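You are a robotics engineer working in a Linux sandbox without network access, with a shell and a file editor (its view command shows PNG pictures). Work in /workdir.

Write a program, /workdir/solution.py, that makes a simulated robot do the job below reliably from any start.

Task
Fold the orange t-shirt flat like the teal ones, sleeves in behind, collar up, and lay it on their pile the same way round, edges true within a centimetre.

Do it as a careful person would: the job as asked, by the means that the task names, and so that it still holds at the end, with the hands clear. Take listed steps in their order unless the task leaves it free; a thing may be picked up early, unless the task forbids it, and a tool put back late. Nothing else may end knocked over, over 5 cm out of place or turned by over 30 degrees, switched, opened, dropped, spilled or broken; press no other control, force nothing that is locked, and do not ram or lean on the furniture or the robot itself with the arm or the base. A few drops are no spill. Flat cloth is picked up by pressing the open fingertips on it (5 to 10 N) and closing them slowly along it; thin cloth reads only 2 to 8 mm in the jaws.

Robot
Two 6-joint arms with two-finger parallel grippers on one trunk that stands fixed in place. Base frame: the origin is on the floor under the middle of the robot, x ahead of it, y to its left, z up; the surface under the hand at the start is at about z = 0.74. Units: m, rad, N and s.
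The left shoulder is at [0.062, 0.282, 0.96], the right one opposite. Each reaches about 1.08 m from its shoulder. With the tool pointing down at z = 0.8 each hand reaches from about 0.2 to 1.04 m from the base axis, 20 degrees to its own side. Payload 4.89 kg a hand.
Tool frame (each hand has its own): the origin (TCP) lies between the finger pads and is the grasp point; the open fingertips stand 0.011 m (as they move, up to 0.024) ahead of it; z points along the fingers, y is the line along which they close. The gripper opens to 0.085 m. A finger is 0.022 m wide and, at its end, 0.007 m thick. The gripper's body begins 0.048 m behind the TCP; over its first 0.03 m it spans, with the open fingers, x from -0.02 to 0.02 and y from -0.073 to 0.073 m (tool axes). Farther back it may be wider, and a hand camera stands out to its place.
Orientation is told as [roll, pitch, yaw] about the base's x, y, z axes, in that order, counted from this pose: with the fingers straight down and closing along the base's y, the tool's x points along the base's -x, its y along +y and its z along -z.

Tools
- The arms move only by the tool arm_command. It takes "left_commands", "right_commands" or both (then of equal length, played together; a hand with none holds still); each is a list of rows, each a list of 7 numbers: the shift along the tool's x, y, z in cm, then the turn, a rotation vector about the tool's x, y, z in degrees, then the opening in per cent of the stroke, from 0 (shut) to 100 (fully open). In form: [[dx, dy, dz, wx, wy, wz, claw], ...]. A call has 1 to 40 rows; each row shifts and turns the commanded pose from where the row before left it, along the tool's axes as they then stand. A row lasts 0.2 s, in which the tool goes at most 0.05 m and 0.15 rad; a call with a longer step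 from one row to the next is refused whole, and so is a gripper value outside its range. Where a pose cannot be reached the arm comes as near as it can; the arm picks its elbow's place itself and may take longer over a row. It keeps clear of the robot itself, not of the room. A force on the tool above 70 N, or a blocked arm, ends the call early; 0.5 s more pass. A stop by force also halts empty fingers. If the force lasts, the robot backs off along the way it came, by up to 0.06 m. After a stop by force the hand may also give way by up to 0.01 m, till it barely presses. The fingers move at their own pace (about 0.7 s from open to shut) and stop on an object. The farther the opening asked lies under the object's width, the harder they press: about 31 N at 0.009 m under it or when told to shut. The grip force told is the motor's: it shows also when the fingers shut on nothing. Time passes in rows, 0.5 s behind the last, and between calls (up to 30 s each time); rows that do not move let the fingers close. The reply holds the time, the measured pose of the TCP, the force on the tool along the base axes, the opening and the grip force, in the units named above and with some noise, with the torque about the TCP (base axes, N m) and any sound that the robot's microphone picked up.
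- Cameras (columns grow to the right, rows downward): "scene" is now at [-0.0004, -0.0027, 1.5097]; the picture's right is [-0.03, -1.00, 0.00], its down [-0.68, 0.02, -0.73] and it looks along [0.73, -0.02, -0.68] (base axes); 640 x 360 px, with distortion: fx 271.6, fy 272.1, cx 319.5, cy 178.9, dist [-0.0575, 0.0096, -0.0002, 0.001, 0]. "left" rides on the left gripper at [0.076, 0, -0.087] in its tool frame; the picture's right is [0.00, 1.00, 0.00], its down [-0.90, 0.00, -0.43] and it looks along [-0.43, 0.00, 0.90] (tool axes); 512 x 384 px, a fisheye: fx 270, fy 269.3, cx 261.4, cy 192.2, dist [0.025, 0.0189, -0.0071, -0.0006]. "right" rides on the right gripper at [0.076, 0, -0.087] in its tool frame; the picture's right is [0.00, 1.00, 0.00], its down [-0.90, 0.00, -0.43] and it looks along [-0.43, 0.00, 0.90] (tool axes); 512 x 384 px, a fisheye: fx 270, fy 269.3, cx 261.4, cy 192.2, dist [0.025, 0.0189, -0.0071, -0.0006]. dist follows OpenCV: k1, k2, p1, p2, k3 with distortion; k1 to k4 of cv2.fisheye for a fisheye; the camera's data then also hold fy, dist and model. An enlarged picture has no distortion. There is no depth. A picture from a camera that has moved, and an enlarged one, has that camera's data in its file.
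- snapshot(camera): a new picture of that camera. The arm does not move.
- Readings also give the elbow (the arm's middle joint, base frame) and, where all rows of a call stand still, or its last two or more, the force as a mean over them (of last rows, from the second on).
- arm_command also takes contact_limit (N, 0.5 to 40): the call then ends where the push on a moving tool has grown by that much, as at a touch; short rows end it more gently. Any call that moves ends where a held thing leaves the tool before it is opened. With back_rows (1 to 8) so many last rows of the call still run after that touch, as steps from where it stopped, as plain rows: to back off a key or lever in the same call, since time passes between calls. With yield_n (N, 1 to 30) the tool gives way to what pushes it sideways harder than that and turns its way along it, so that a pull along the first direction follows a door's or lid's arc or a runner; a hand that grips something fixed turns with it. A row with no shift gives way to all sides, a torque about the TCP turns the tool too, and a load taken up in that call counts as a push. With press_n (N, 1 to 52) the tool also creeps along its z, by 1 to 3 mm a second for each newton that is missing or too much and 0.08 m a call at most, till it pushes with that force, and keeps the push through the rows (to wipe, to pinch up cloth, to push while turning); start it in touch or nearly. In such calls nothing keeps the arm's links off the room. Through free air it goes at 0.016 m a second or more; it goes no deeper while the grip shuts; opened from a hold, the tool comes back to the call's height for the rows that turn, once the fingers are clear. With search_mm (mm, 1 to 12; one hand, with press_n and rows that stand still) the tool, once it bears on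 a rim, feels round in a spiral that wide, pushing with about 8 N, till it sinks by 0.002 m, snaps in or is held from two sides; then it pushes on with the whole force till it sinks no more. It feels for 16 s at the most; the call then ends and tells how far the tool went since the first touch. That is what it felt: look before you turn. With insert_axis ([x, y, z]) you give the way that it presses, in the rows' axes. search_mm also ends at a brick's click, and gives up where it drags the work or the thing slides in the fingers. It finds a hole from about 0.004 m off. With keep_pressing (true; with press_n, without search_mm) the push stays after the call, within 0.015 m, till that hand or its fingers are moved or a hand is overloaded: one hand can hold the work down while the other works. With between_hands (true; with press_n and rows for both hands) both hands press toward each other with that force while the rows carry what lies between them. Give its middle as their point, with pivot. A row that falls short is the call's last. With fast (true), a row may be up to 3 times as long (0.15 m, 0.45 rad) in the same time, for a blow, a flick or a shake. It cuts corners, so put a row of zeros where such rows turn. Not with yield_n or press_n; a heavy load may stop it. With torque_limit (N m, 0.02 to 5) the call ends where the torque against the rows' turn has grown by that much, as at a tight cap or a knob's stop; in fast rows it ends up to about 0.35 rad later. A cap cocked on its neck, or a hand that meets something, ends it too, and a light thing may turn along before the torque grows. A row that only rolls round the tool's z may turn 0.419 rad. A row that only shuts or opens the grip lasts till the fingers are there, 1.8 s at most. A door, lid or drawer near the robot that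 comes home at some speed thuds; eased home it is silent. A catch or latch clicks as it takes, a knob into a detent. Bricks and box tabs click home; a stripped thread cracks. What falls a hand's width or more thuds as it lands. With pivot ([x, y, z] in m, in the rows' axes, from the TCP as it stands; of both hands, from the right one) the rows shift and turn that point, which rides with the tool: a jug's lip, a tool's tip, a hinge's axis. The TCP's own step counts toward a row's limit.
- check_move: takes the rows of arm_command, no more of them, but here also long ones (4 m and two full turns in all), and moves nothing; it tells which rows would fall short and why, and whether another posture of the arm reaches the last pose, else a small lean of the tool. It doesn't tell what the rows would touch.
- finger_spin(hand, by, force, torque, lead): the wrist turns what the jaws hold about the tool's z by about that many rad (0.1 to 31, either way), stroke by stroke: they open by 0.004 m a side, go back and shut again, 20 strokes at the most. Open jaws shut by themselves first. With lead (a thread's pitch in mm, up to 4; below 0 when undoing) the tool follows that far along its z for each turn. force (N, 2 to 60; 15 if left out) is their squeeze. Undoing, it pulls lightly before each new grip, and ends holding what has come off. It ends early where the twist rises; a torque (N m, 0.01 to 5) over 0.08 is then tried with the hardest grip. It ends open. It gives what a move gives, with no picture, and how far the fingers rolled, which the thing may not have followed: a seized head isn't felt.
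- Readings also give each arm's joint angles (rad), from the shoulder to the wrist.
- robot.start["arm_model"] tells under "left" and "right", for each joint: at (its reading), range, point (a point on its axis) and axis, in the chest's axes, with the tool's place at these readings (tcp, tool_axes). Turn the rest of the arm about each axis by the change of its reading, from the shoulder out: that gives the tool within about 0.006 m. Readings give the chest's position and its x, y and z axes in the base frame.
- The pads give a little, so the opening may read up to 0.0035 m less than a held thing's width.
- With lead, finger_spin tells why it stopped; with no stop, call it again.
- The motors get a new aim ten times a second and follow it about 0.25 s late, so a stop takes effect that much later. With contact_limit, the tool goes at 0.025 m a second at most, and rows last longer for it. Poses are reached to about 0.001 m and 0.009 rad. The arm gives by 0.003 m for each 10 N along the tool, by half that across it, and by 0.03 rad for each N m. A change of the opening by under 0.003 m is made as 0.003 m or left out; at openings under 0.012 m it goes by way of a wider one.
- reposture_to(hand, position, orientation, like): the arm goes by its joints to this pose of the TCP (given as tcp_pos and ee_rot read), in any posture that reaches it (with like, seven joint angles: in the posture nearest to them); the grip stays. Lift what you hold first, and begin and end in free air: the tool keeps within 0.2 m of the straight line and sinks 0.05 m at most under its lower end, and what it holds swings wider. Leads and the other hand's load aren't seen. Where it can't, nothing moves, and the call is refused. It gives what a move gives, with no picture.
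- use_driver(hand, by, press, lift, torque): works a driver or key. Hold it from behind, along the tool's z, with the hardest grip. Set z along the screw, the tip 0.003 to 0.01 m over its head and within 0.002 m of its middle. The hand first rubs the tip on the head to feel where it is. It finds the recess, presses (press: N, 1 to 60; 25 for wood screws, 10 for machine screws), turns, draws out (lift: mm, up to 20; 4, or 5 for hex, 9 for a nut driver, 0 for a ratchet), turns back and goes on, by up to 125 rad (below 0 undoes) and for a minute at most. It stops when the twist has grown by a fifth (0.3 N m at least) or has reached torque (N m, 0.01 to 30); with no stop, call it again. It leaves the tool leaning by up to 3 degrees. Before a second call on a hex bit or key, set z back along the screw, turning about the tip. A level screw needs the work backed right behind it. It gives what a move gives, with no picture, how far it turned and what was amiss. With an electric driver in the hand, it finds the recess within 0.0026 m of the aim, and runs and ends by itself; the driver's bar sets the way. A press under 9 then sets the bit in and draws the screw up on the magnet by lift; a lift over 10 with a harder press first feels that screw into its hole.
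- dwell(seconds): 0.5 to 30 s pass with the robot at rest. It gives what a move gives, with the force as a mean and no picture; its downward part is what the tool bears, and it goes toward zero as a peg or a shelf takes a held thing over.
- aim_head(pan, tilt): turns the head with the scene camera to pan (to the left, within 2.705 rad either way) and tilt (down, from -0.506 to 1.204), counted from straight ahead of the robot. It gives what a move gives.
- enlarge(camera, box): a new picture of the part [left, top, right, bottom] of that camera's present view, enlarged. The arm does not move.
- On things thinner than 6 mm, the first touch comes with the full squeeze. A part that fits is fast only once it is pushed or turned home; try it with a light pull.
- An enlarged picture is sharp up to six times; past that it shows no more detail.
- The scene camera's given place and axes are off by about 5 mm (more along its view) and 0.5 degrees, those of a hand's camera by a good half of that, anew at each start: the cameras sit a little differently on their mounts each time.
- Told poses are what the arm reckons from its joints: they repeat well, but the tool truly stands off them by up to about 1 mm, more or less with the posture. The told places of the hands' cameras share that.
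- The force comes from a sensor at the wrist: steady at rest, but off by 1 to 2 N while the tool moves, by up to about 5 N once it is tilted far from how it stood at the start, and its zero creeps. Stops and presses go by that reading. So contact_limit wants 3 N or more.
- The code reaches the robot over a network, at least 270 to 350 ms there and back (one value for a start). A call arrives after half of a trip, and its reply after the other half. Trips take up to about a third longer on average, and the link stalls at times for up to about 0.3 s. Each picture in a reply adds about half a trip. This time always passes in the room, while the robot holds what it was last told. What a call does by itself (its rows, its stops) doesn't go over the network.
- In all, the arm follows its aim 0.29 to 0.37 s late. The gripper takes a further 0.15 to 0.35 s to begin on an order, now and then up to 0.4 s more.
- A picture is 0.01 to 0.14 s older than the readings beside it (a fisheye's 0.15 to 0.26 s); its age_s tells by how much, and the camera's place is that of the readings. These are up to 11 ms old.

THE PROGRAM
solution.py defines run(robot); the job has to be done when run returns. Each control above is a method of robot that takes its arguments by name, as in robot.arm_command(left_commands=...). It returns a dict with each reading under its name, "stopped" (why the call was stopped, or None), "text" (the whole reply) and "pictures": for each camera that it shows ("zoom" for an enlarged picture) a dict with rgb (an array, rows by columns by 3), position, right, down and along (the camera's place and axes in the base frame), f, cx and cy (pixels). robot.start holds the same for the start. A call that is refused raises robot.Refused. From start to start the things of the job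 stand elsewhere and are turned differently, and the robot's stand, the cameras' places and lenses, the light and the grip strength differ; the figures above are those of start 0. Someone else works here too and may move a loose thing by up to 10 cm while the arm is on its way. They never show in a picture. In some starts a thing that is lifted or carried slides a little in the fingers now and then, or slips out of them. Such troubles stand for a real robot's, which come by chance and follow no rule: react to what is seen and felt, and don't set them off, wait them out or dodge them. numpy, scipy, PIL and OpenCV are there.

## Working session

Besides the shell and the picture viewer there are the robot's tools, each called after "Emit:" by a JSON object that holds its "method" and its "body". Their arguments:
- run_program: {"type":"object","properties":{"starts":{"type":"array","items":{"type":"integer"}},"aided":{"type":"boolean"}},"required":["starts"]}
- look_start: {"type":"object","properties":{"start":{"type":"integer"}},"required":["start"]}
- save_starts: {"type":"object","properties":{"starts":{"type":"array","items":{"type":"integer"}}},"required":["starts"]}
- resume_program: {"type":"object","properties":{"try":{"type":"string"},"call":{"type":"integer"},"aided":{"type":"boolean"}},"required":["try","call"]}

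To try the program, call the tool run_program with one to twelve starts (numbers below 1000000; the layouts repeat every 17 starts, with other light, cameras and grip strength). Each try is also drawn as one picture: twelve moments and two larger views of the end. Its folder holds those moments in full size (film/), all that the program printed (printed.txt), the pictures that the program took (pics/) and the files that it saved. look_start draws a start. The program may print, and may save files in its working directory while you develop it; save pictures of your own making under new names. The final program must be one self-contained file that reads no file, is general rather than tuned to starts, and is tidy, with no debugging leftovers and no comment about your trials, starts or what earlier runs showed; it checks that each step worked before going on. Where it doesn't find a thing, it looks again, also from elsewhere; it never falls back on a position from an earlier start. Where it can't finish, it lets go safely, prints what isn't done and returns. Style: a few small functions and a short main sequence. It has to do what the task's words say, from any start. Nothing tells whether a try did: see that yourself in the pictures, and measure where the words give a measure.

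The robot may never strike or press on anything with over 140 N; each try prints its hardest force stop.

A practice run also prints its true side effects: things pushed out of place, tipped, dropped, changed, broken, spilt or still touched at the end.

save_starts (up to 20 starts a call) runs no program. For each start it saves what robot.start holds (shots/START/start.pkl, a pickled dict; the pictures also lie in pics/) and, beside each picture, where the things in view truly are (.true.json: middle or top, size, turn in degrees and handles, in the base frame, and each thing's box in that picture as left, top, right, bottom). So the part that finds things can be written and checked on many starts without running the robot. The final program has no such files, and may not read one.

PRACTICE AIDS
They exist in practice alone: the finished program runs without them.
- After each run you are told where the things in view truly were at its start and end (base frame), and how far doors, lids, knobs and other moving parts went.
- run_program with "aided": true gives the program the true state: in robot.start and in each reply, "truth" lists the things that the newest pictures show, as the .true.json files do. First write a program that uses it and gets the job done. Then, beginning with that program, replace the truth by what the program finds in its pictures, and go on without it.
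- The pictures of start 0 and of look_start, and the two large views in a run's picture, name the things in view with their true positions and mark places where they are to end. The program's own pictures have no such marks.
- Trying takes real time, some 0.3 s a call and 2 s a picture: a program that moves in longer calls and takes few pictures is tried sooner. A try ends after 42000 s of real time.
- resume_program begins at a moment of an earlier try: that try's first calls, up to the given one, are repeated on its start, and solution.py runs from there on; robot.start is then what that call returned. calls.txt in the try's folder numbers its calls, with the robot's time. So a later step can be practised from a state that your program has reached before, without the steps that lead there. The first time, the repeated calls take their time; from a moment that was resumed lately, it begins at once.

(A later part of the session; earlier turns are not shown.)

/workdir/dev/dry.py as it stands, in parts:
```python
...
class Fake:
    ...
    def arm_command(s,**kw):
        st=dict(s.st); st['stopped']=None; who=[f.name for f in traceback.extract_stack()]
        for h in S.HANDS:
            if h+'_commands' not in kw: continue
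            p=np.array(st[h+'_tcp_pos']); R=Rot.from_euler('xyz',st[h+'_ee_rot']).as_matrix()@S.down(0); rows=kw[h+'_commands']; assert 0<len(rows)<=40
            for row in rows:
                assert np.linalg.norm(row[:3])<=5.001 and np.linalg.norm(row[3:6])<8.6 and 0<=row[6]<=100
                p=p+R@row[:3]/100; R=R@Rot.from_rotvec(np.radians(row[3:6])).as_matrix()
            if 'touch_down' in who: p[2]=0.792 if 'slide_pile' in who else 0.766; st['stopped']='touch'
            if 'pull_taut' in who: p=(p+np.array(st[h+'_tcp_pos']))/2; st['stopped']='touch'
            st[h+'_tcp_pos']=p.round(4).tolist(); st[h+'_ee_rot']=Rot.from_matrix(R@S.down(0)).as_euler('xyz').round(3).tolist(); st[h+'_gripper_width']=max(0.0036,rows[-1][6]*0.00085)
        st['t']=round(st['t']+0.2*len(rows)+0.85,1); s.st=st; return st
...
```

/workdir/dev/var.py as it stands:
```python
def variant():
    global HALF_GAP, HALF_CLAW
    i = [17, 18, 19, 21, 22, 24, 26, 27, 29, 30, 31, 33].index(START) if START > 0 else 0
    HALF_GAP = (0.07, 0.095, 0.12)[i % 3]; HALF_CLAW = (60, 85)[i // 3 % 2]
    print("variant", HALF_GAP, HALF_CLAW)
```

```bash
cd /workdir && sed -i "s|if 'pull_taut' in who: p=(p+np.array(st\[h+'_tcp_pos'\]))/2; st\['stopped'\]='touch'|if 'pull_taut' in who: p=(p if 'hold_opposite_corners' in who else (p+2*np.array(st[h+'_tcp_pos']))/3); st['stopped']='touch'|" dev/dry.py && cat dev/main.py dev/wrap.py dev/var.py > solution.py && python3 dev/dry.py; cut -c1-230 /tmp/log.txt
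```

```text
/tmp
variant 0.07 60
[1] arm_ run/run w0 t=3.7 l:[0.45, 0.58, 1.005][0.0, 0.0, 0.0] F[0.4, 0.0, 0.0] 85.0 r:[0.45, -0.58, 1.005][0.0, 0.0, 0.0] F[0.3, 1.2, -0.4] 85.0 
[2] aim_ run/search w0 t=3.7 
[3] enla run/search w0 t=None 
[4] enla find_shirt/search w0 t=None 
[5] arm_ pinch_end/pinch w0 t=7.5 l:[0.8525, 0.0274, 0.84][0.0, 0.0, -1.291] F[0.4, 0.0, 0.0] 38.2 
[6] arm_ pinch/touch_down w0 t=11.5 l:[0.8525, 0.0274, 0.766][0.0, 0.0, -1.291] F[0.4, 0.0, 0.0] 38.2 touch
[7] arm_ pinch_end/pinch w0 t=13.3 l:[0.8525, 0.0274, 0.766][0.0, 0.0, -1.291] F[0.4, 0.0, 0.0] 3.6 
[8] arm_ hold_opposite_corners/trail w0 t=19.4 l:[0.6, 0.45, 0.82][0.0, 0.0, -1.291] F[0.4, 0.0, 0.0] 3.6 
[9] arm_ let_go/open w0 t=20.4 l:[0.6, 0.45, 0.82][0.0, 0.0, -1.291] F[0.4, 0.0, 0.0] 51.0 
[10] arm_ hold_opposite_corners/let_go w0 t=21.6 l:[0.6, 0.45, 0.9][0.0, 0.0, -1.291] F[0.4, 0.0, 0.0] 51.0 
[11] enla find_shirt/search w0 t=None 
[12] arm_ pinch_end/pinch w0 t=24.7 l:[0.6403, 0.0523, 0.776][0.0, 0.0, -1.206] F[0.4, 0.0, 0.0] 38.2 
[13] arm_ pinch/touch_down w0 t=26.8 l:[0.6403, 0.0523, 0.766][0.0, 0.0, -1.206] F[0.4, 0.0, 0.0] 38.2 touch
[14] arm_ pinch_end/pinch w0 t=28.7 l:[0.6403, 0.0523, 0.766][0.0, 0.0, -1.206] F[0.4, 0.0, 0.0] 3.6 
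[15] arm_ hold_opposite_corners/trail w0 t=35.4 l:[0.6, 0.5, 0.9][0.0, 0.0, -1.206] F[0.4, 0.0, 0.0] 3.6 
[16] enla find_shirt/search w0 t=None 
[17] arm_ pinch_end/pinch w0 t=39.9 r:[0.5305, 0.1561, 0.776][0.0, 0.0, 1.26] F[0.3, 1.2, -0.4] 38.2 
[18] arm_ pinch/touch_down w0 t=42.0 r:[0.5305, 0.1561, 0.766][0.0, 0.0, 1.26] F[0.3, 1.2, -0.4] 38.2 touch
[19] arm_ pinch_end/pinch w0 t=43.9 r:[0.5305, 0.1561, 0.766][0.0, 0.0, 1.26] F[0.3, 1.2, -0.4] 3.6 
[20] arm_ run/hold_opposite_corners w0 t=46.8 l:[0.62, 0.3178, 1.2][0.0, 0.0, -1.206] F[0.4, 0.0, 0.0] 3.6 r:[0.62, -0.0178, 1.2][0.0, 0.0, 1.26] F[0.3, 1.2, -0.4] 3.6 
[21] arm_ hold_opposite_corners/pull_taut w0 t=48.9 l:[0.62, 0.3778, 1.2][0.0, 0.0, -1.206] F[0.4, 0.0, 0.0] 3.6 r:[0.62, -0.0778, 1.2][0.0, 0.0, 1.26] F[0.3, 1.2, -0.4] 3.6 touch
[22] arm_ run/hold_opposite_corners w0 t=53.0 l:[0.56, 0.3728, 0.8][0.0, 0.0, -1.206] F[0.4, 0.0, 0.0] 3.6 r:[0.56, -0.0728, 0.8][0.0, 0.0, 1.26] F[0.3, 1.2, -0.4] 3.6 
[23] enla find_shirt/search w0 t=None 
[24] arm_ let_go/open w0 t=54.1 r:[0.56, -0.0728, 0.8][0.0, 0.0, 1.26] F[0.3, 1.2, -0.4] 51.0 
[25] arm_ take_shoulder/let_go w0 t=55.4 r:[0.56, -0.0728, 0.88][0.0, 0.0, 1.26] F[0.3, 1.2, -0.4] 51.0 
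[26] arm_ run/take_shoulder w0 t=58.2 r:[0.7484, 0.1403, 1.0271][0.171, -0.076, 0.004] F[0.3, 1.2, -0.4] 85.0 
[27] snap run/take_shoulder w0 t=None 
[28] arm_ take_shoulder/pinch w0 t=60.3 r:[0.7629, 0.1776, 0.7759][0.063, -0.05, -0.199] F[0.3, 1.2, -0.4] 38.2 
[29] arm_ pinch/touch_down w0 t=62.4 r:[0.7629, 0.1776, 0.766][0.063, -0.05, -0.199] F[0.3, 1.2, -0.4] 38.2 touch
[30] arm_ take_shoulder/pinch w0 t=64.2 r:[0.7629, 0.1776, 0.766][0.063, -0.05, -0.199] F[0.3, 1.2, -0.4] 3.6 
[31] arm_ run/lay_flat w0 t=67.5 l:[0.62, 0.315, 1.223][0.0, 0.0, -1.571] F[0.4, 0.0, 0.0] 3.6 r:[0.62, -0.015, 1.223][0.0, 0.0, -1.571] F[0.3, 1.2, -0.4] 3.6 
[32] arm_ lay_flat/pull_taut w0 t=69.5 l:[0.62, 0.335, 1.223][0.0, 0.0, -1.571] F[0.4, 0.0, 0.0] 3.6 r:[0.62, -0.035, 1.223][0.0, 0.0, -1.571] F[0.3, 1.2, -0.4] 3.6 touch
[33] enla run/lay_flat w0 t=None 
[34] arm_ run/lay_flat w0 t=74.3 l:[0.92, 0.33, 0.778][0.0, 0.0, -1.571] F[0.4, 0.0, 0.0] 3.6 r:[0.9167, -0.0315, 0.7777][0.146, 0.066, -1.566] F[0.3, 1.2, -0.4] 3.6 
[35] arm_ let_go/open w0 t=75.3 l:[0.92, 0.33, 0.778][0.0, 0.0, -1.571] F[0.4, 0.0, 0.0] 51.0 r:[0.9167, -0.0315, 0.7777][0.146, 0.066, -1.566] F[0.3, 1.2, -0.4] 51.0 
[36] arm_ lay_flat/let_go w0 t=76.5 l:[0.92, 0.33, 0.858][0.0, 0.0, -1.571] F[0.4, 0.0, 0.0] 51.0 r:[0.9167, -0.0315, 0.8577][0.146, 0.066, -1.566] F[0.3, 1.2, -0.4] 51.0 
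[37] arm_ fold_sides/near_fold_line w0 t=80.3 l:[0.7621, 0.159, 1.1679][-0.022, 0.064, -0.002] F[0.4, 0.0, 0.0] 85.0 r:[0.45, -0.58, 1.005][0.0, 0.0, 0.0] F[0.3, 1.2, -0.4] 85.0 
[38] snap fold_sides/near_fold_line w0 t=None 
flat Place(centre=array([0.797, 0.076]), heading=np.float64(-1.6394656039133761)) [0.158 0.145] -0.2754 0.1276 0.0052
[39] arm_ fold_sides/pinch w0 t=84.1 l:[0.7304, 0.3444, 0.776][0.0, 0.0, -1.639] F[0.4, 0.0, 0.0] 38.2 r:[0.7045, -0.0317, 0.776][0.0, 0.0, 1.502] F[0.3, 1.2, -0.4] 38.2 
[40] arm_ pinch/touch_down w0 t=86.1 l:[0.7304, 0.3444, 0.766][0.0, 0.0, -1.639] F[0.4, 0.0, 0.0] 38.2 r:[0.7045, -0.0317, 0.766][0.0, 0.0, 1.502] F[0.3, 1.2, -0.4] 38.2 touch
[41] arm_ fold_sides/pinch w0 t=87.9 l:[0.7304, 0.3444, 0.766][0.0, 0.0, -1.639] F[0.4, 0.0, 0.0] 3.6 r:[0.7045, -0.0317, 0.766][0.0, 0.0, 1.502] F[0.3, 1.2, -0.4] 3.6 
[42] arm_ run/fold_sides w0 t=90.5 l:[0.7503, 0.343, 1.155][0.0, 0.0, -1.639] F[0.4, 0.0, 0.0] 3.6 r:[0.7244, -0.0331, 1.155][0.0, 0.0, 1.502] F[0.3, 1.2, -0.4] 3.6 
[43] arm_ fold_sides/pull_taut w0 t=91.9 l:[0.751, 0.353, 1.155][0.0, 0.0, -1.639] F[0.4, 0.0, 0.0] 3.6 r:[0.7237, -0.0431, 1.155][0.0, 0.0, 1.502] F[0.3, 1.2, -0.4] 3.6 touch
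[44] arm_ run/fold_sides w0 t=94.2 l:[0.4881, 0.2632, 1.125][0.0, 0.0, -0.785] F[0.4, 0.0, 0.0] 3.6 r:[0.762, -0.0126, 1.125][-0.058, 0.015, 2.356] F[0.3, 1.2, -0.4] 3.6 
[45] arm_ run/fold_sides w0 t=99.2 l:[0.4959, 0.271, 0.7762][0.5, 0.0, -0.785] F[0.4, 0.0, 0.0] 3.6 r:[0.771, -0.0041, 0.7762][-0.5, 0.0, 2.356] F[0.3, 1.2, -0.4] 3.6 
[46] arm_ fold_sides/open w0 t=100.2 l:[0.4959, 0.271, 0.7762][0.5, 0.0, -0.785] F[0.4, 0.0, 0.0] 17.0 r:[0.771, -0.0041, 0.7762][-0.5, 0.0, 2.356] F[0.3, 1.2, -0.4] 17.0 
[47] arm_ run/fold_sides w0 t=102.0 l:[0.4591, 0.2342, 0.8822][0.5, 0.0, -0.785] F[0.4, 0.0, 0.0] 17.0 r:[0.7342, -0.0409, 0.8822][-0.5, 0.0, 2.356] F[0.3, 1.2, -0.4] 17.0 
[48] arm_ run/look_at_strip w0 t=106.4 l:[0.6613, 0.1613, 1.0462][0.0, 0.12, -2.356] F[0.4, 0.0, 0.0] 85.0 r:[0.45, -0.58, 1.005][-0.0, 0.0, 0.0] F[0.3, 1.2, -0.4] 85.0 
[49] snap run/look_at_strip w0 t=None 
strip Outline(centre=array([0.691, 0.199]), heading=np.float64(-0.7956223040466622), length=np.float64(0.42371887567304667), width=array([0.151, 0.171, 0.17 , 0.166, 0.164, 0.165, 0.167, 0.168, 0.167, 0.166, 0.164, 0.166, 0.164, 0
[50] enla run/search w1 t=None 
[51] arm_ run/look_at_pile w1 t=109.5 r:[0.948, -0.4224, 1.0112][-0.001, -0.14, 0.0] F[0.3, 1.2, -0.4] 85.0 
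[52] snap run/look_at_pile w1 t=None 
pile Outline(centre=array([ 0.962, -0.423]), heading=np.float64(-0.20988265188547964), length=np.float64(0.21655713323024323), width=array([0.167, 0.168, 0.169, 0.169, 0.169, 0.169, 0.171, 0.173, 0.172, 0.173, 0.174, 0.174, 0.174,
[53] arm_ slide/slide_pile w1 t=111.3 r:[0.9323, -0.4165, 0.805][0.0, 0.0, -0.21] F[0.3, 1.2, -0.4] 85.0 
[54] arm_ slide_pile/touch_down w1 t=113.5 r:[0.9323, -0.4165, 0.792][0.0, 0.0, -0.21] F[0.3, 1.2, -0.4] 85.0 touch
[55] arm_ slide/slide_pile w1 t=114.9 r:[0.9323, -0.4165, 0.792][0.0, 0.0, -0.21] F[0.3, 1.2, -0.4] 85.0 
[56] arm_ slide/slide_pile w1 t=120.5 r:[0.65, -0.25, 0.792][0.0, 0.0, 0.0] F[0.3, 1.2, -0.4] 85.0 
[57] arm_ slide/slide_pile w1 t=121.8 r:[0.65, -0.25, 0.892][0.0, 0.0, 0.0] F[0.3, 1.2, -0.4] 85.0 
[58] arm_ run/look_at_pile w1 t=123.2 r:[0.7312, -0.25, 1.0062][0.0, 0.12, 0.0] F[0.3, 1.2, -0.4] 85.0 
[59] snap run/look_at_pile w1 t=None 
pile Outline(centre=array([ 0.671, -0.247]), heading=np.float64(0.014714885827903658), length=np.float64(0.2158336213125664), width=array([0.166, 0.166, 0.168, 0.168, 0.166, 0.17 , 0.17 , 0.17 , 0.17 , 0.172, 0.172, 0.172, 0.172, 
[60] arm_ run/fold_onto_pile w1 t=125.8 l:[0.7553, 0.285, 0.9041][0.0, -0.28, -2.366] F[0.4, 0.0, 0.0] 51.0 r:[0.6033, 0.1362, 0.9041][0.0, -0.28, 0.775] F[0.3, 1.2, -0.4] 51.0 
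[61] arm_ fold_onto_pile/pinch w1 t=127.4 l:[0.7088, 0.2395, 0.7751][0.0, -0.28, -2.366] F[0.4, 0.0, 0.0] 51.0 r:[0.6498, 0.1817, 0.7751][0.0, -0.28, 0.775] F[0.3, 1.2, -0.4] 51.0 
[62] arm_ pinch/touch_down w1 t=129.4 l:[0.7088, 0.2395, 0.766][0.0, -0.28, -2.366] F[0.4, 0.0, 0.0] 51.0 r:[0.6498, 0.1817, 0.766][-0.0, -0.28, 0.775] F[0.3, 1.2, -0.4] 51.0 touch
[63] arm_ fold_onto_pile/pinch w1 t=131.2 l:[0.7088, 0.2395, 0.766][0.0, -0.28, -2.366] F[0.4, 0.0, 0.0] 3.6 r:[0.6498, 0.1817, 0.766][-0.0, -0.28, 0.775] F[0.3, 1.2, -0.4] 3.6 
[64] arm_ run/fold_onto_pile w1 t=134.2 l:[0.8213, 0.128, 1.0542][0.075, -0.246, -2.386] F[0.4, 0.0, 0.0] 3.6 r:[0.7596, 0.0653, 1.0541][0.0, -0.28, 0.775] F[0.3, 1.2, -0.4] 3.6 
[65] arm_ run/fold_onto_pile w1 t=137.6 l:[0.7912, -0.1966, 1.0521][0.234, -0.456, -1.641] F[0.4, 0.0, 0.0] 3.6 r:[0.797, -0.2891, 1.0541][0.0, -0.28, 1.586] F[0.3, 1.2, -0.4] 3.6 
[66] snap run/fold_onto_pile w1 t=None 
[67] enla run/fold_onto_pile w1 t=None 
[68] arm_ run/fold_onto_pile w1 t=140.8 l:[0.5623, -0.2038, 0.8176][0.669, -0.222, -1.728] F[0.4, 0.0, 0.0] 3.6 r:[0.5636, -0.2925, 0.8176][-0.669, -0.222, 1.758] F[0.3, 1.2, -0.4] 3.6 
[69] arm_ fold_onto_pile/open w1 t=141.8 l:[0.5623, -0.2038, 0.8176][0.669, -0.222, -1.728] F[0.4, 0.0, 0.0] 18.7 r:[0.5636, -0.2925, 0.8176][-0.669, -0.222, 1.758] F[0.3, 1.2, -0.4] 18.7 
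[70] arm_ run/fold_onto_pile w1 t=143.7 l:[0.4964, -0.1428, 0.9196][0.669, -0.222, -1.728] F[0.4, 0.0, 0.0] 18.7 r:[0.4996, -0.3555, 0.9196][-0.669, -0.222, 1.758] F[0.3, 1.2, -0.4] 18.7 
[71] arm_ run/check_on_pile w1 t=147.5 l:[0.45, 0.58, 1.005][0.0, 0.0, 0.0] F[0.4, 0.0, 0.0] 85.0 r:[0.7217, -0.2466, 1.0262][-0.0, 0.12, 0.0] F[0.3, 1.2, -0.4] 85.0 
[72] snap run/check_on_pile w1 t=None 
packet Outline(centre=array([ 0.675, -0.25 ]), heading=np.float64(-0.03907619922057957), length=np.float64(0.20844788065453826), width=array([0.176, 0.176, 0.178, 0.18 , 0.182, 0.186, 0.188, 0.192, 0.196, 0.198, 0.202, 0.202, 0.20
[73] arm_ slide/slide_pile w1 t=149.3 r:[0.6414, -0.247, 0.845][0.0, 0.0, 0.015] F[0.3, 1.2, -0.4] 85.0 
[74] arm_ slide_pile/touch_down w1 t=153.0 r:[0.6414, -0.247, 0.792][0.0, 0.0, 0.015] F[0.3, 1.2, -0.4] 85.0 touch
[75] arm_ slide/slide_pile w1 t=154.4 r:[0.6414, -0.247, 0.792][0.0, 0.0, 0.015] F[0.3, 1.2, -0.4] 85.0 
[76] arm_ slide/slide_pile w1 t=160.1 r:[0.9323, -0.4165, 0.792][0.0, 0.0, -0.21] F[0.3, 1.2, -0.4] 85.0 
[77] arm_ slide/slide_pile w1 t=161.3 r:[0.9323, -0.4165, 0.892][0.0, 0.0, -0.21] F[0.3, 1.2, -0.4] 85.0 
[78] arm_ run/check_on_pile w1 t=162.8 l:[0.45, 0.58, 1.005][0.0, 0.0, 0.0] F[0.4, 0.0, 0.0] 85.0 r:[0.937, -0.4225, 1.0299][-0.001, -0.16, 0.0] F[0.3, 1.2, -0.4] 85.0 
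[79] snap run/check_on_pile w1 t=None 
packet Outline(centre=array([ 0.957, -0.421]), heading=np.float64(-0.24631389909202342), length=np.float64(0.2077956269583755), width=array([0.176, 0.177, 0.179, 0.181, 0.183, 0.187, 0.188, 0.192, 0.195, 0.198, 0.202, 0.204, 0.206
[80] arm_ run/run w1 t=165.8 l:[0.45, 0.58, 1.005][0.0, 0.0, 0.0] F[0.4, 0.0, 0.0] 85.0 r:[0.45, -0.58, 1.005][-0.0, 0.0, -0.0] F[0.3, 1.2, -0.4] 85.0 
[81] enla run/run w1 t=None 
```

```bash
cd /workdir && PILE=0.834,-0.106 TH=15 python3 dev/dry.py; grep -n -i -E "trace|error|Trouble" /tmp/log.txt; tail -1 /tmp/log.txt | cut -c1-100
```

```text
/tmp
[81] enla run/run w1 t=None 
```

Emit:
{"method": "run_program", "body": {"starts": [17,18,19,21,22,24,26,27,29,30,31,33], "aided": true}}

```text
start 17: the program ran to its end; ended at 221 s after 78 calls; force stops 0; side effects: none; picture: runs/020_start17/film.png
truly, at the start (base frame, m): orange t-shirt middle [0.793, -0.017, 0.766], its own corners (two of the hem, then the upper outer ends) [[0.812, -0.019, 0.741], [0.767, 0.03, 0.741], [0.738, 0.061, 0.745], [0.873, -0.075, 0.741]], the middle of its top edge [0.769, 0.096, 0.741], 24% lying open; folded teal t-shirt middle [0.834, -0.398, 0.771], turned -72.0 degrees; folded teal t-shirt middle [0.832, -0.391, 0.75], turned -75.0 degrees
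truly, at the end (base frame, m): orange t-shirt middle [0.816, -0.398, 0.795], its own corners (two of the hem, then the upper outer ends) [[0.86, -0.331, 0.792], [0.875, -0.424, 0.793], [0.883, -0.346, 0.791], [0.848, -0.437, 0.803]], the middle of its top edge [0.924, -0.353, 0.783], 29% lying open; folded teal t-shirt middle [0.821, -0.387, 0.771], turned -71.0 degrees; folded teal t-shirt middle [0.819, -0.381, 0.75], turned -73.0 degrees
/workdir/runs/020_start17
EXC Trouble('stopped in row 2 (right hand): the held thing left the tool; the commanded pose is now the measured one')

start 18: the program ran to its end; ended at 223 s after 81 calls; force stops 0; side effects: none; picture: runs/020_start18/film.png
truly, at the start (base frame, m): orange t-shirt middle [0.775, 0.002, 0.766], its own corners (two of the hem, then the upper outer ends) [[0.789, -0.011, 0.741], [0.778, 0.055, 0.741], [0.771, 0.097, 0.745], [0.809, -0.091, 0.741]], the middle of its top edge [0.817, 0.109, 0.741], 24% lying open
truly, at the end (base frame, m): orange t-shirt middle [0.943, -0.331, 0.794], its own corners (two of the hem, then the upper outer ends) [[1.029, -0.311, 0.786], [0.987, -0.403, 0.79], [1.026, -0.34, 0.787], [0.955, -0.371, 0.79]], the middle of its top edge [1.052, -0.376, 0.785], 30% lying open
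/workdir/runs/020_start18

start 19: the program ran to its end; ended at 100 s after 33 calls; force stops 0; side effects: paw tee is still touched; picture: runs/020_start19/film.png
truly, at the start (base frame, m): orange t-shirt middle [0.781, -0.048, 0.766], its own corners (two of the hem, then the upper outer ends) [[0.795, -0.061, 0.741], [0.786, 0.005, 0.741], [0.781, 0.047, 0.745], [0.813, -0.142, 0.741]], the middle of its top edge [0.826, 0.058, 0.741], 24% lying open; folded teal t-shirt middle [0.794, -0.349, 0.771], turned -116.0 degrees; folded teal t-shirt middle [0.793, -0.34, 0.75], turned -119.0 degrees
truly, at the end (base frame, m): orange t-shirt middle [0.625, 0.345, 0.959], its own corners (two of the hem, then the upper outer ends) [[0.618, 0.318, 1.215], [0.568, 0.308, 0.963], [0.674, 0.298, 0.741], [0.573, 0.346, 0.901]], the middle of its top edge [0.651, 0.357, 0.805], 13% lying open
/workdir/runs/020_start19
EXC Trouble('the right hand holds no cloth')

start 21: the program ran to its end; ended at 221 s after 81 calls; force stops 0; side effects: none; picture: runs/020_start21/film.png
truly, at the start (base frame, m): orange t-shirt middle [0.802, -0.035, 0.766], its own corners (two of the hem, then the upper outer ends) [[0.819, -0.044, 0.741], [0.793, 0.017, 0.741], [0.776, 0.056, 0.745], [0.857, -0.117, 0.741]], the middle of its top edge [0.818, 0.079, 0.741], 24% lying open; folded teal t-shirt middle [0.733, -0.247, 0.771], turned -94.0 degrees; folded teal t-shirt middle [0.731, -0.248, 0.75], turned -96.0 degrees
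truly, at the end (base frame, m): orange t-shirt middle [0.701, -0.242, 0.795], its own corners (two of the hem, then the upper outer ends) [[0.788, -0.199, 0.784], [0.732, -0.288, 0.8], [0.78, -0.207, 0.8], [0.726, -0.291, 0.791]], the middle of its top edge [0.815, -0.238, 0.783], 28% lying open
/workdir/runs/020_start21

start 22: the program ran to its end; ended at 101 s after 33 calls; force stops 0; side effects: paw tee is still touched; picture: runs/020_start22/film.png
truly, at the start (base frame, m): orange t-shirt middle [0.839, -0.106, 0.766], its own corners (two of the hem, then the upper outer ends) [[0.856, -0.114, 0.741], [0.826, -0.054, 0.741], [0.807, -0.016, 0.745], [0.9, -0.184, 0.741]], the middle of its top edge [0.846, 0.009, 0.741], 24% lying open; folded teal t-shirt middle [0.938, -0.416, 0.771], turned -109.0 degrees; folded teal t-shirt middle [0.937, -0.41, 0.75], turned -112.0 degrees
truly, at the end (base frame, m): orange t-shirt middle [0.621, 0.316, 0.935], its own corners (two of the hem, then the upper outer ends) [[0.608, 0.324, 1.182], [0.585, 0.334, 0.9], [0.56, 0.273, 0.741], [0.645, 0.306, 0.886]], the middle of its top edge [0.641, 0.286, 0.786], 11% lying open
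/workdir/runs/020_start22
EXC Trouble('the right hand holds no cloth')

start 24: the program ran to its end; ended at 224 s after 78 calls; force stops 0; side effects: none; picture: runs/020_start24/film.png
truly, at the start (base frame, m): orange t-shirt middle [0.836, -0.104, 0.766], its own corners (two of the hem, then the upper outer ends) [[0.852, -0.112, 0.741], [0.825, -0.051, 0.741], [0.807, -0.013, 0.745], [0.893, -0.184, 0.741]], the middle of its top edge [0.848, 0.011, 0.741], 24% lying open; folded teal t-shirt middle [0.831, -0.569, 0.771], turned -83.0 degrees; folded teal t-shirt middle [0.831, -0.562, 0.75], turned -86.0 degrees
truly, at the end (base frame, m): orange t-shirt middle [0.809, -0.57, 0.796], its own corners (two of the hem, then the upper outer ends) [[0.863, -0.522, 0.783], [0.875, -0.625, 0.797], [0.876, -0.521, 0.799], [0.849, -0.606, 0.8]], the middle of its top edge [0.914, -0.537, 0.783], 28% lying open; folded teal t-shirt middle [0.825, -0.561, 0.771], turned -83.0 degrees; folded teal t-shirt middle [0.825, -0.553, 0.75], turned -85.0 degrees
/workdir/runs/020_start24
EXC Trouble('stopped in row 2 (right hand): the held thing left the tool; the commanded pose is now the measured one')

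start 26: the program ran to its end; ended at 5 s after 2 calls; force stops 0; side effects: pressed on porch walls with the arm or base; picture: runs/020_start26/film.png
truly, at the start (base frame, m): orange t-shirt middle [0.771, 0.213, 0.766], its own corners (two of the hem, then the upper outer ends) [[0.79, 0.212, 0.741], [0.742, 0.258, 0.741], [0.711, 0.287, 0.745], [0.855, 0.16, 0.741]], the middle of its top edge [0.74, 0.324, 0.741], 24% lying open; folded teal t-shirt middle [0.791, -0.217, 0.771], turned -122.0 degrees; folded teal t-shirt middle [0.789, -0.208, 0.75], turned -125.0 degrees
truly, at the end (base frame, m): orange t-shirt middle [0.771, 0.213, 0.766], its own corners (two of the hem, then the upper outer ends) [[0.79, 0.212, 0.741], [0.742, 0.258, 0.741], [0.711, 0.287, 0.745], [0.855, 0.16, 0.741]], the middle of its top edge [0.74, 0.324, 0.741], 24% lying open
/workdir/runs/020_start26
EXC Trouble('stopped in row 10 (right hand): the arm was blocked (forearm on something outside); the commanded pose is now the measured one')

start 27: the program ran to its end; ended at 209 s after 78 calls; force stops 0; side effects: none; picture: runs/020_start27/film.png
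truly, at the start (base frame, m): orange t-shirt middle [0.765, -0.087, 0.766], its own corners (two of the hem, then the upper outer ends) [[0.78, -0.098, 0.741], [0.765, -0.033, 0.741], [0.755, 0.008, 0.745], [0.806, -0.177, 0.741]], the middle of its top edge [0.799, 0.023, 0.741], 24% lying open; folded teal t-shirt middle [0.72, -0.494, 0.771], turned -87.0 degrees; folded teal t-shirt middle [0.72, -0.489, 0.75], turned -89.0 degrees
truly, at the end (base frame, m): orange t-shirt middle [0.704, -0.485, 0.796], its own corners (two of the hem, then the upper outer ends) [[0.757, -0.439, 0.789], [0.766, -0.535, 0.79], [0.779, -0.444, 0.783], [0.75, -0.497, 0.795]], the middle of its top edge [0.815, -0.474, 0.784], 29% lying open; folded teal t-shirt middle [0.72, -0.482, 0.771], turned -87.0 degrees; folded teal t-shirt middle [0.72, -0.478, 0.75], turned -89.0 degrees
/workdir/runs/020_start27
EXC Trouble('stopped in row 2 (right hand): the held thing left the tool; the commanded pose is now the measured one')

start 29: the program ran to its end; ended at 107 s after 33 calls; force stops 0; side effects: paw tee is still touched; picture: runs/020_start29/film.png
truly, at the start (base frame, m): orange t-shirt middle [0.85, -0.079, 0.766], its own corners (two of the hem, then the upper outer ends) [[0.865, -0.09, 0.741], [0.849, -0.025, 0.741], [0.839, 0.016, 0.745], [0.892, -0.168, 0.741]], the middle of its top edge [0.883, 0.031, 0.741], 24% lying open
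truly, at the end (base frame, m): orange t-shirt middle [0.618, -0.025, 0.968], its own corners (two of the hem, then the upper outer ends) [[0.631, 0.078, 0.863], [0.629, 0.032, 0.754], [0.587, -0.003, 0.82], [0.68, -0.057, 1.12]], the middle of its top edge [0.552, -0.067, 1.06], 16% lying open
/workdir/runs/020_start29
EXC Trouble('the left hand holds no cloth')

start 30: the program ran to its end; ended at 72 s after 22 calls; force stops 0; side effects: paw tee is still touched; picture: runs/020_start30/film.png
truly, at the start (base frame, m): orange t-shirt middle [0.84, -0.124, 0.766], its own corners (two of the hem, then the upper outer ends) [[0.859, -0.128, 0.741], [0.817, -0.076, 0.741], [0.791, -0.043, 0.745], [0.916, -0.188, 0.741]], the middle of its top edge [0.824, -0.01, 0.741], 24% lying open
truly, at the end (base frame, m): orange t-shirt middle [0.61, 0.168, 1.08], its own corners (two of the hem, then the upper outer ends) [[0.624, 0.323, 1.172], [0.576, 0.227, 0.939], [0.592, -0.058, 1.112], [0.636, 0.264, 0.906]], the middle of its top edge [0.623, 0.027, 1.02], 18% lying open
/workdir/runs/020_start30
EXC Trouble('the hands do not hold opposite corners')

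start 31: the program ran to its end; ended at 5 s after 2 calls; force stops 0; side effects: none; picture: runs/020_start31/film.png
truly, at the start (base frame, m): orange t-shirt middle [0.834, 0.243, 0.766], its own corners (two of the hem, then the upper outer ends) [[0.853, 0.242, 0.741], [0.802, 0.286, 0.741], [0.77, 0.313, 0.745], [0.92, 0.194, 0.741]], the middle of its top edge [0.797, 0.352, 0.741], 24% lying open; folded teal t-shirt middle [0.834, -0.106, 0.771], turned -97.0 degrees; folded teal t-shirt middle [0.832, -0.109, 0.75], turned -99.0 degrees
truly, at the end (base frame, m): orange t-shirt middle [0.834, 0.243, 0.766], its own corners (two of the hem, then the upper outer ends) [[0.853, 0.242, 0.741], [0.802, 0.286, 0.741], [0.77, 0.313, 0.745], [0.92, 0.194, 0.741]], the middle of its top edge [0.797, 0.352, 0.741], 24% lying open
/workdir/runs/020_start31
EXC Trouble('stopped in row 12 (right hand): the arm was blocked (forearm on something outside); the commanded pose is now the measured one')

start 33: the program ran to its end; ended at 227 s after 78 calls; force stops 0; side effects: none; picture: runs/020_start33/film.png
truly, at the start (base frame, m): orange t-shirt middle [0.77, -0.011, 0.766], its own corners (two of the hem, then the upper outer ends) [[0.788, -0.012, 0.741], [0.739, 0.033, 0.741], [0.708, 0.062, 0.745], [0.854, -0.062, 0.741]], the middle of its top edge [0.736, 0.1, 0.741], 24% lying open; folded teal t-shirt middle [0.802, -0.43, 0.771], turned -119.0 degrees; folded teal t-shirt middle [0.801, -0.421, 0.75], turned -122.0 degrees
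truly, at the end (base frame, m): orange t-shirt middle [0.779, -0.411, 0.794], its own corners (two of the hem, then the upper outer ends) [[0.888, -0.395, 0.784], [0.819, -0.476, 0.788], [0.863, -0.432, 0.783], [0.793, -0.461, 0.791]], the middle of its top edge [0.89, -0.443, 0.783], 29% lying open; folded teal t-shirt middle [0.803, -0.416, 0.771], turned -116.0 degrees; folded teal t-shirt middle [0.802, -0.407, 0.75], turned -119.0 degrees
/workdir/runs/020_start33
EXC Trouble('stopped in row 2 (right hand): the held thing left the tool; the commanded pose is now the measured one')
```

```bash
cd /workdir && ls runs/020_start17 runs/020_start17/film runs/020_start17/pics; cut -c1-250 runs/020_start18/log.txt
```

```text
runs/020_start17:
calls.txt
film
film.png
log.pk
log.txt
pics
printed.txt
solution.py

runs/020_start17/film:
00_0s.png
01_14s.png
02_42s.png
03_54s.png
04_78s.png
05_96s.png
06_115s.png
07_130s.png
08_157s.png
09_178s.png
10_212s.png
11_221s.png

runs/020_start17/pics:
000_left.json
000_left.png
000_right.json
000_right.png
000_scene.json
000_scene.png
003_zoom.json
003_zoom.png
004_zoom.json
004_zoom.png
014_zoom.json
014_zoom.png
022_zoom.json
022_zoom.png
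032_zoom.json
032_zoom.png
038_right.json
038_right.png
046_zoom.json
046_zoom.png
053_left.json
053_left.png
068_left.json
068_left.png
069_zoom.json
069_zoom.png
072_right.json
072_right.png
080_right.json
080_right.png
089_right.json
089_right.png
090_zoom.json
090_zoom.png
096_right.json
096_right.png
103_scene.json
103_scene.png
variant 0.095 60
[1] arm_ run/run w6 t=2.5 l:[0.4496, 0.5792, 1.0051][-0.002, -0.003, -0.002] F[0.5, 0.0, 0.1] 85.3 r:[0.4495, -0.5798, 1.005][0.006, -0.002, -0.002] F[-0.1, 0.2, -0.1] 85.3 
[2] aim_ run/search w9 t=3.9 
[3] enla run/search w11 t=None 
[4] enla find_shirt/search w14 t=None 
[5] arm_ pinch_end/pinch w24 t=9.2 l:[0.7976, 0.1125, 0.8407][0.0, 0.001, -1.277] F[-0.1, -0.3, 0.5] 38.0 
[6] arm_ pinch/touch_down w102 t=13.5 l:[0.7981, 0.1129, 0.7684][-0.003, -0.002, -1.278] F[0.1, 0.4, 2.3] 38.0 stopped in row 15 (left hand): the force on the tool changed by as much as was asked; the commanded pose now l
[7] arm_ pinch_end/pinch w815 t=21.1 l:[0.7974, 0.113, 0.7688][-0.003, -0.002, -1.279] F[-1.1, -1.4, 6.3] 4.8 
[8] arm_ hold_opposite_corners/trail w1214 t=27.6 l:[0.5994, 0.4504, 0.8175][0.001, 0.0, -1.279] F[0.4, -0.1, 0.1] 4.4 
[9] arm_ let_go/open w1252 t=29.8 l:[0.5995, 0.45, 0.8175][0.003, 0.002, -1.279] F[0.1, -0.2, -0.2] 50.8 
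[10] arm_ hold_opposite_corners/let_go w1255 t=31.2 l:[0.5999, 0.4503, 0.8975][0.003, 0.002, -1.279] F[0.1, 0.1, -0.1] 50.8 
[11] enla find_shirt/search w1257 t=None 
[12] arm_ pinch_end/pinch w1267 t=35.0 l:[0.6429, 0.0504, 0.7759][-0.002, 0.0, -1.133] F[0.0, -0.1, 0.3] 38.0 
[13] arm_ pinch/touch_down w1294 t=36.8 l:[0.6434, 0.0508, 0.7664][0.002, 0.0, -1.133] F[0.3, -0.2, 2.2] 38.0 stopped in row 4 (left hand): the force on the tool changed by as much as was asked; the commanded pose now li
[14] arm_ pinch_end/pinch w1536 t=45.4 l:[0.6432, 0.0508, 0.7675][0.009, 0.002, -1.133] F[1.7, 0.3, 6.6] 5.3 
[15] arm_ hold_opposite_corners/trail w1957 t=52.4 l:[0.6015, 0.5008, 0.8935][-0.009, -0.007, -1.134] F[0.0, -0.4, 0.3] 4.8 
[16] enla find_shirt/search w1988 t=None 
[17] arm_ pinch_end/pinch w2404 t=57.7 r:[0.5777, 0.1439, 0.7752][0.0, 0.005, 1.656] F[0.3, 0.4, 0.6] 38.0 
[18] arm_ pinch/touch_down w2556 t=59.4 r:[0.578, 0.1441, 0.7651][0.0, 0.003, 1.656] F[0.7, -0.4, 1.8] 38.0 stopped in row 4 (right hand): the force on the tool changed by as much as was asked; the commanded pose now l
[19] arm_ pinch_end/pinch w2859 t=67.3 r:[0.5785, 0.1443, 0.7664][-0.002, 0.0, 1.656] F[2.3, -0.5, 6.4] 4.8 
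[20] arm_ run/hold_opposite_corners w2969 t=70.3 l:[0.62, 0.3186, 1.1996][0.002, 0.0, -1.135] F[0.2, 0.0, -0.5] 4.8 r:[0.6207, -0.0183, 1.1976][0.0, -0.002, 1.656] F[0.3, 0.4, -0.6] 4.4 
[21] arm_ hold_opposite_corners/pull_taut w3263 t=73.7 l:[0.6192, 0.3786, 1.2002][0.0, -0.003, -1.135] F[0.0, -1.7, -0.3] 4.8 r:[0.6207, -0.0777, 1.1968][0.002, 0.0, 1.656] F[0.2, 2.1, -0.8] 4.4 
[22] arm_ run/hold_opposite_corners w3628 t=78.0 l:[0.5599, 0.3749, 0.8007][0.004, 0.0, -1.133] F[0.5, -0.8, 0.1] 4.8 r:[0.5603, -0.0741, 0.8][-0.002, 0.002, 1.658] F[-0.4, 1.1, 0.5] 4.4 
[23] enla find_shirt/search w3673 t=None 
[24] arm_ let_go/open w3907 t=80.9 r:[0.5603, -0.0741, 0.8][0.0, 0.002, 1.658] F[-0.1, 0.4, 0.2] 50.8 
[25] arm_ take_shoulder/let_go w4001 t=82.3 r:[0.5605, -0.0741, 0.8798][0.0, 0.002, 1.658] F[0.5, 0.9, 0.3] 50.8 
[26] arm_ run/take_shoulder w4235 t=85.9 r:[0.734, 0.1065, 1.0288][0.119, -0.019, 0.005] F[0.4, -0.7, -0.6] 84.8 
[27] snap run/take_shoulder w4257 t=None 
[28] arm_ take_shoulder/pinch w4442 t=88.8 r:[0.7298, 0.1429, 0.7763][-0.002, 0.003, -0.106] F[0.0, 1.0, 0.6] 38.9 
[29] arm_ pinch/touch_down w4581 t=90.5 r:[0.7302, 0.1433, 0.7655][-0.002, 0.003, -0.106] F[-0.1, -0.2, 1.4] 38.9 stopped in row 4 (right hand): the force on the tool changed by as much as was asked; the commanded pose now l
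[30] arm_ take_shoulder/pinch w5208 t=98.6 r:[0.7294, 0.1432, 0.7665][0.001, 0.0, -0.107] F[-0.5, 1.9, 8.0] 4.8 
[31] arm_ run/lay_flat w5381 t=103.1 l:[0.6211, 0.315, 1.2226][-0.005, 0.002, -1.571] F[0.2, -1.5, -0.6] 4.8 r:[0.6205, -0.0133, 1.2194][-0.002, 0.0, -1.567] F[0.4, 2.1, -0.2] 4.0 
[32] arm_ lay_flat/pull_taut w5413 t=104.9 l:[0.6207, 0.3272, 1.2215][-0.005, -0.005, -1.571] F[0.3, -3.4, 0.0] 4.8 r:[0.6207, -0.0246, 1.2189][0.0, 0.007, -1.567] F[-0.1, 3.3, 0.0] 4.0 stopped in row 3 (left hand): the force on the tool changed by a
[33] enla run/lay_flat w5421 t=None 
[34] arm_ run/lay_flat w5534 t=110.7 l:[0.9216, 0.3229, 0.7795][0.0, 0.002, -1.573] F[-0.1, -3.3, -0.5] 4.8 r:[0.9153, -0.0272, 0.7781][0.159, 0.068, -1.565] F[0.1, 2.6, 0.3] 4.4 
[35] arm_ let_go/open w5585 t=113.6 l:[0.9221, 0.3233, 0.781][0.0, 0.009, -1.573] F[0.2, -0.4, -0.1] 51.2 r:[0.9163, -0.0285, 0.7785][0.162, 0.068, -1.564] F[0.5, 0.1, 0.4] 50.8 
[36] arm_ lay_flat/let_go w5604 t=115.0 l:[0.9223, 0.3234, 0.8605][0.0, 0.009, -1.573] F[0.8, -0.1, -0.9] 51.2 r:[0.9158, -0.0281, 0.858][0.162, 0.068, -1.564] F[0.4, 0.8, 0.1] 50.8 
[37] arm_ fold_sides/near_fold_line w5613 t=119.3 l:[0.7607, 0.1594, 1.168][-0.03, 0.063, 0.002] F[0.3, -0.2, -0.5] 85.3 r:[0.4486, -0.5785, 1.0063][-0.004, -0.002, -0.002] F[0.4, 0.8, 0.5] 84.8 
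[38] snap fold_sides/near_fold_line w5616 t=None 
flat Place(centre=array([0.792, 0.065]), heading=np.float64(-1.6593923244679418)) [0.16  0.148] -0.2645 0.1395 0.005
[39] arm_ fold_sides/pinch w5628 t=124.0 l:[0.7311, 0.3262, 0.7773][0.002, 0.004, -1.662] F[0.7, 0.1, -0.2] 38.0 r:[0.6954, -0.0516, 0.7766][0.005, -0.002, 1.482] F[-0.1, 0.4, 0.6] 38.4 
[40] arm_ pinch/touch_down w5648 t=125.8 l:[0.7308, 0.326, 0.7658][0.002, 0.005, -1.66] F[0.0, -0.4, 1.8] 38.4 r:[0.696, -0.0521, 0.7653][0.003, -0.002, 1.482] F[0.0, -0.2, 1.4] 38.4 stopped in row 4 (left hand): the force on the tool changed by as m
[41] arm_ fold_sides/pinch w5769 t=130.0 l:[0.7311, 0.3256, 0.767][0.003, 0.007, -1.662] F[-0.5, -0.1, 8.2] 4.0 r:[0.697, -0.0517, 0.7662][-0.007, -0.002, 1.482] F[0.6, -0.7, 9.2] 3.6 
[42] arm_ run/fold_sides w5828 t=132.8 l:[0.7497, 0.3248, 1.15][0.002, -0.002, -1.662] F[0.0, -0.7, -0.6] 4.0 r:[0.7179, -0.0545, 1.1501][0.005, 0.0, 1.482] F[0.0, 0.3, -0.6] 3.6 
[43] arm_ fold_sides/pull_taut w5857 t=134.6 l:[0.7504, 0.3372, 1.15][0.002, -0.004, -1.662] F[0.1, -1.9, -0.6] 4.0 r:[0.7174, -0.0679, 1.1502][0.003, -0.002, 1.482] F[0.5, 1.4, -0.4] 3.6 stopped in row 3 (right hand): the force on the tool changed b
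[44] arm_ run/fold_sides w5949 t=137.1 l:[0.4848, 0.2647, 1.1263][-0.002, 0.0, -0.778] F[1.0, -0.3, -0.6] 4.0 r:[0.7643, -0.0156, 1.1244][-0.073, 0.018, 2.354] F[0.3, 1.2, -0.3] 3.2 
[45] arm_ run/fold_sides w6133 t=142.3 l:[0.492, 0.2757, 0.776][0.502, 0.003, -0.789] F[1.7, -0.8, -0.5] 3.6 r:[0.7734, -0.0076, 0.7766][-0.496, 0.002, 2.361] F[-0.1, 1.1, -0.5] 3.2 
[46] arm_ fold_sides/open w6220 t=144.3 l:[0.492, 0.2758, 0.776][0.501, 0.003, -0.789] F[1.0, -0.2, -0.7] 16.8 r:[0.7733, -0.0074, 0.7764][-0.496, 0.002, 2.353] F[0.9, 0.6, -0.1] 17.2 
[47] arm_ run/fold_sides w6246 t=146.3 l:[0.4554, 0.2372, 0.8825][0.503, 0.002, -0.789] F[0.8, -0.2, -1.2] 16.8 r:[0.7379, -0.0447, 0.8819][-0.506, 0.0, 2.361] F[0.5, 0.4, -0.6] 17.2 
[48] arm_ run/look_at_strip w6270 t=150.9 l:[0.6618, 0.163, 1.0462][0.0, 0.119, -2.349] F[0.3, -0.3, -0.5] 85.3 r:[0.4498, -0.5799, 1.0062][-0.002, 0.0, 0.0] F[0.7, 0.2, 0.0] 85.3 
[49] snap run/look_at_strip w6277 t=None 
strip Outline(centre=array([0.689, 0.194]), heading=np.float64(-0.774915545579806), length=np.float64(0.43009799896785206), width=array([0.165, 0.166, 0.164, 0.163, 0.164, 0.163, 0.164, 0.164, 0.164, 0.163, 0.163, 0.164, 0.167, 0.167, 0.168])) 0.0052
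[50] enla run/search w6280 t=None 
[51] arm_ run/look_at_pile w6300 t=156.5 r:[0.9611, -0.3579, 1.0101][0.021, -0.197, -0.005] F[0.5, 1.3, 0.6] 85.3 
[52] snap run/look_at_pile w6305 t=None 
pile Outline(centre=array([ 0.956, -0.336]), heading=np.float64(-0.46395644160371086), length=np.float64(0.21643476305589904), width=array([0.169, 0.17 , 0.169, 0.171, 0.171, 0.173, 0.174, 0.174, 0.175, 0.176, 0.177, 0.177, 0.177, 0.177, 0.178]))
[53] arm_ run/slide_pile w6320 t=160.3 r:[0.9294, -0.3205, 0.8051][0.004, 0.0, -0.459] F[-0.2, -0.3, 0.6] 85.3 
[54] arm_ slide_pile/touch_down w6331 t=162.2 r:[0.9299, -0.3205, 0.7915][0.004, 0.0, -0.459] F[0.3, 0.2, 0.2] 85.3 stopped in row 4 (right hand): the force on the tool changed by as much as was asked; the commanded pose now l
[55] arm_ run/slide_pile w6347 t=163.8 r:[0.9298, -0.3206, 0.7877][0.0, 0.0, -0.459] F[-0.4, 0.3, 4.3] 85.3 
[56] arm_ run/slide_pile w6393 t=168.9 r:[0.6517, -0.2499, 0.7857][-0.002, -0.002, -0.007] F[2.8, -0.1, 11.1] 85.7 
[57] arm_ run/slide_pile w6409 t=170.3 r:[0.6502, -0.2505, 0.8807][0.002, -0.002, 0.002] F[0.1, 0.0, -0.1] 85.3 
[58] arm_ run/look_at_pile w6418 t=171.9 r:[0.7308, -0.2504, 1.0067][-0.002, 0.124, 0.002] F[0.1, 0.0, -0.3] 85.3 
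[59] snap run/look_at_pile w6423 t=None 
pile Outline(centre=array([ 0.686, -0.249]), heading=np.float64(-0.025337765323686822), length=np.float64(0.21323783726281087), width=array([0.172, 0.17 , 0.172, 0.172, 0.172, 0.174, 0.174, 0.174, 0.174, 0.176, 0.176, 0.176, 0.176, 0.176, 0.176]))
[60] arm_ run/fold_onto_pile w6439 t=175.4 l:[0.7537, 0.2785, 0.9047][0.002, -0.279, -2.351] F[-0.3, 0.6, 0.0] 51.2 r:[0.6069, 0.1287, 0.905][0.002, -0.281, 0.789] F[0.1, 0.4, 0.9] 51.2 
[61] arm_ fold_onto_pile/pinch w6488 t=177.2 l:[0.7173, 0.2416, 0.7751][0.0, -0.281, -2.342] F[0.0, 0.5, 0.6] 51.2 r:[0.6424, 0.1643, 0.7756][0.003, -0.285, 0.796] F[0.0, -0.3, -0.1] 51.2 
[62] arm_ pinch/touch_down w6662 t=178.9 l:[0.7174, 0.2411, 0.7673][0.0, -0.279, -2.342] F[-0.2, 0.0, 2.5] 51.7 r:[0.643, 0.1641, 0.7673][0.003, -0.285, 0.796] F[0.5, 0.0, 1.5] 51.7 stopped in row 4 (left hand): the force on the tool changed by as mu
[63] arm_ fold_onto_pile/pinch w7177 t=183.3 l:[0.7179, 0.2412, 0.7701][0.002, -0.285, -2.343] F[0.1, 0.4, 9.0] 6.7 r:[0.6438, 0.1648, 0.7695][-0.005, -0.292, 0.799] F[0.7, 1.4, 10.5] 7.6 
[64] arm_ run/fold_onto_pile w7482 t=186.5 l:[0.8303, 0.1306, 1.0486][0.084, -0.236, -2.363] F[-0.6, 0.1, -0.3] 6.3 r:[0.7566, 0.0506, 1.0478][0.003, -0.271, 0.796] F[0.1, 0.7, 0.0] 6.7 
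[65] arm_ run/fold_onto_pile w7786 t=190.3 l:[0.8063, -0.1912, 1.053][0.304, -0.481, -1.714] F[-1.4, -0.7, -1.6] 6.3 r:[0.8096, -0.309, 1.0536][0.002, -0.278, 1.541] F[-0.1, 1.8, 0.3] 6.3 
[66] snap run/fold_onto_pile w7835 t=None 
[67] enla run/fold_onto_pile w7877 t=None 
[68] arm_ run/fold_onto_pile w8203 t=194.9 l:[0.5803, -0.1889, 0.8176][0.669, -0.215, -1.768] F[-0.6, -0.3, -1.0] 6.3 r:[0.5763, -0.3024, 0.817][-0.67, -0.223, 1.717] F[1.4, 1.5, 0.6] 6.3 
[69] arm_ fold_onto_pile/open w8345 t=196.5 l:[0.5804, -0.1886, 0.8176][0.67, -0.224, -1.768] F[-0.9, 0.9, -1.6] 18.5 r:[0.5763, -0.3023, 0.8169][-0.67, -0.225, 1.717] F[1.0, 0.7, 0.3] 18.5 
[70] arm_ run/fold_onto_pile w8444 t=198.6 l:[0.515, -0.1389, 0.9187][0.668, -0.217, -1.768] F[-1.0, 0.4, -2.1] 18.5 r:[0.51, -0.3508, 0.9196][-0.672, -0.227, 1.719] F[0.7, 0.7, 0.2] 18.5 
[71] arm_ run/check_on_pile w8457 t=202.7 l:[0.4507, 0.58, 1.0056][-0.002, -0.003, 0.002] F[0.5, -0.2, -0.4] 85.3 r:[0.7376, -0.2479, 1.0247][-0.009, 0.122, 0.0] F[-0.1, 0.2, -0.4] 85.3 
[72] snap run/check_on_pile w8463 t=None 
packet Outline(centre=array([ 0.685, -0.25 ]), heading=np.float64(-0.04279499174708539), length=np.float64(0.22890194363515576), width=array([0.164, 0.166, 0.17 , 0.172, 0.176, 0.18 , 0.182, 0.184, 0.188, 0.192, 0.198, 0.199, 0.196, 0.198, 0.198])) -
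[73] arm_ run/slide_pile w8487 t=205.4 r:[0.6567, -0.2478, 0.8459][0.005, 0.003, -0.019] F[0.6, -0.1, 0.4] 85.3 
[74] arm_ slide_pile/touch_down w8631 t=208.5 r:[0.6568, -0.2478, 0.8023][0.005, 0.003, -0.019] F[0.2, -0.4, 2.8] 85.3 stopped in row 10 (right hand): the force on the tool changed by as much as was asked; the commanded pose now 
[75] arm_ run/slide_pile w8759 t=210.1 r:[0.6569, -0.2478, 0.8006][0.003, 0.002, -0.019] F[-0.6, -0.5, 7.4] 85.3 
[76] arm_ run/slide_pile w9182 t=215.1 r:[0.9288, -0.3225, 0.7996][0.004, 0.004, -0.466] F[-3.5, 1.6, 9.5] 86.1 
[77] arm_ run/slide_pile w9270 t=216.5 r:[0.9288, -0.3231, 0.8942][0.004, 0.002, -0.466] F[0.1, 0.3, 0.0] 85.3 
[78] arm_ run/check_on_pile w9279 t=218.3 l:[0.4504, 0.5798, 1.0056][0.002, -0.001, 0.0] F[0.1, -0.1, 0.0] 85.3 r:[0.9365, -0.341, 1.0303][0.021, -0.141, 0.0] F[0.1, 0.2, 0.2] 85.3 
[79] snap run/check_on_pile w9283 t=None 
packet Outline(centre=array([ 0.946, -0.332]), heading=np.float64(-0.46994043842809713), length=np.float64(0.22583149150240878), width=array([0.168, 0.168, 0.17 , 0.173, 0.178, 0.179, 0.182, 0.183, 0.189, 0.193, 0.196, 0.197, 0.196, 0.196, 0.198])) -
[80] arm_ run/run w9300 t=222.3 l:[0.45, 0.58, 1.0038][0.002, -0.001, 0.0] F[0.0, -0.2, 0.1] 85.3 r:[0.4496, -0.5787, 1.005][0.0, -0.004, 0.0] F[1.0, 0.8, 0.6] 85.3 
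[81] enla run/run w9303 t=None 
```

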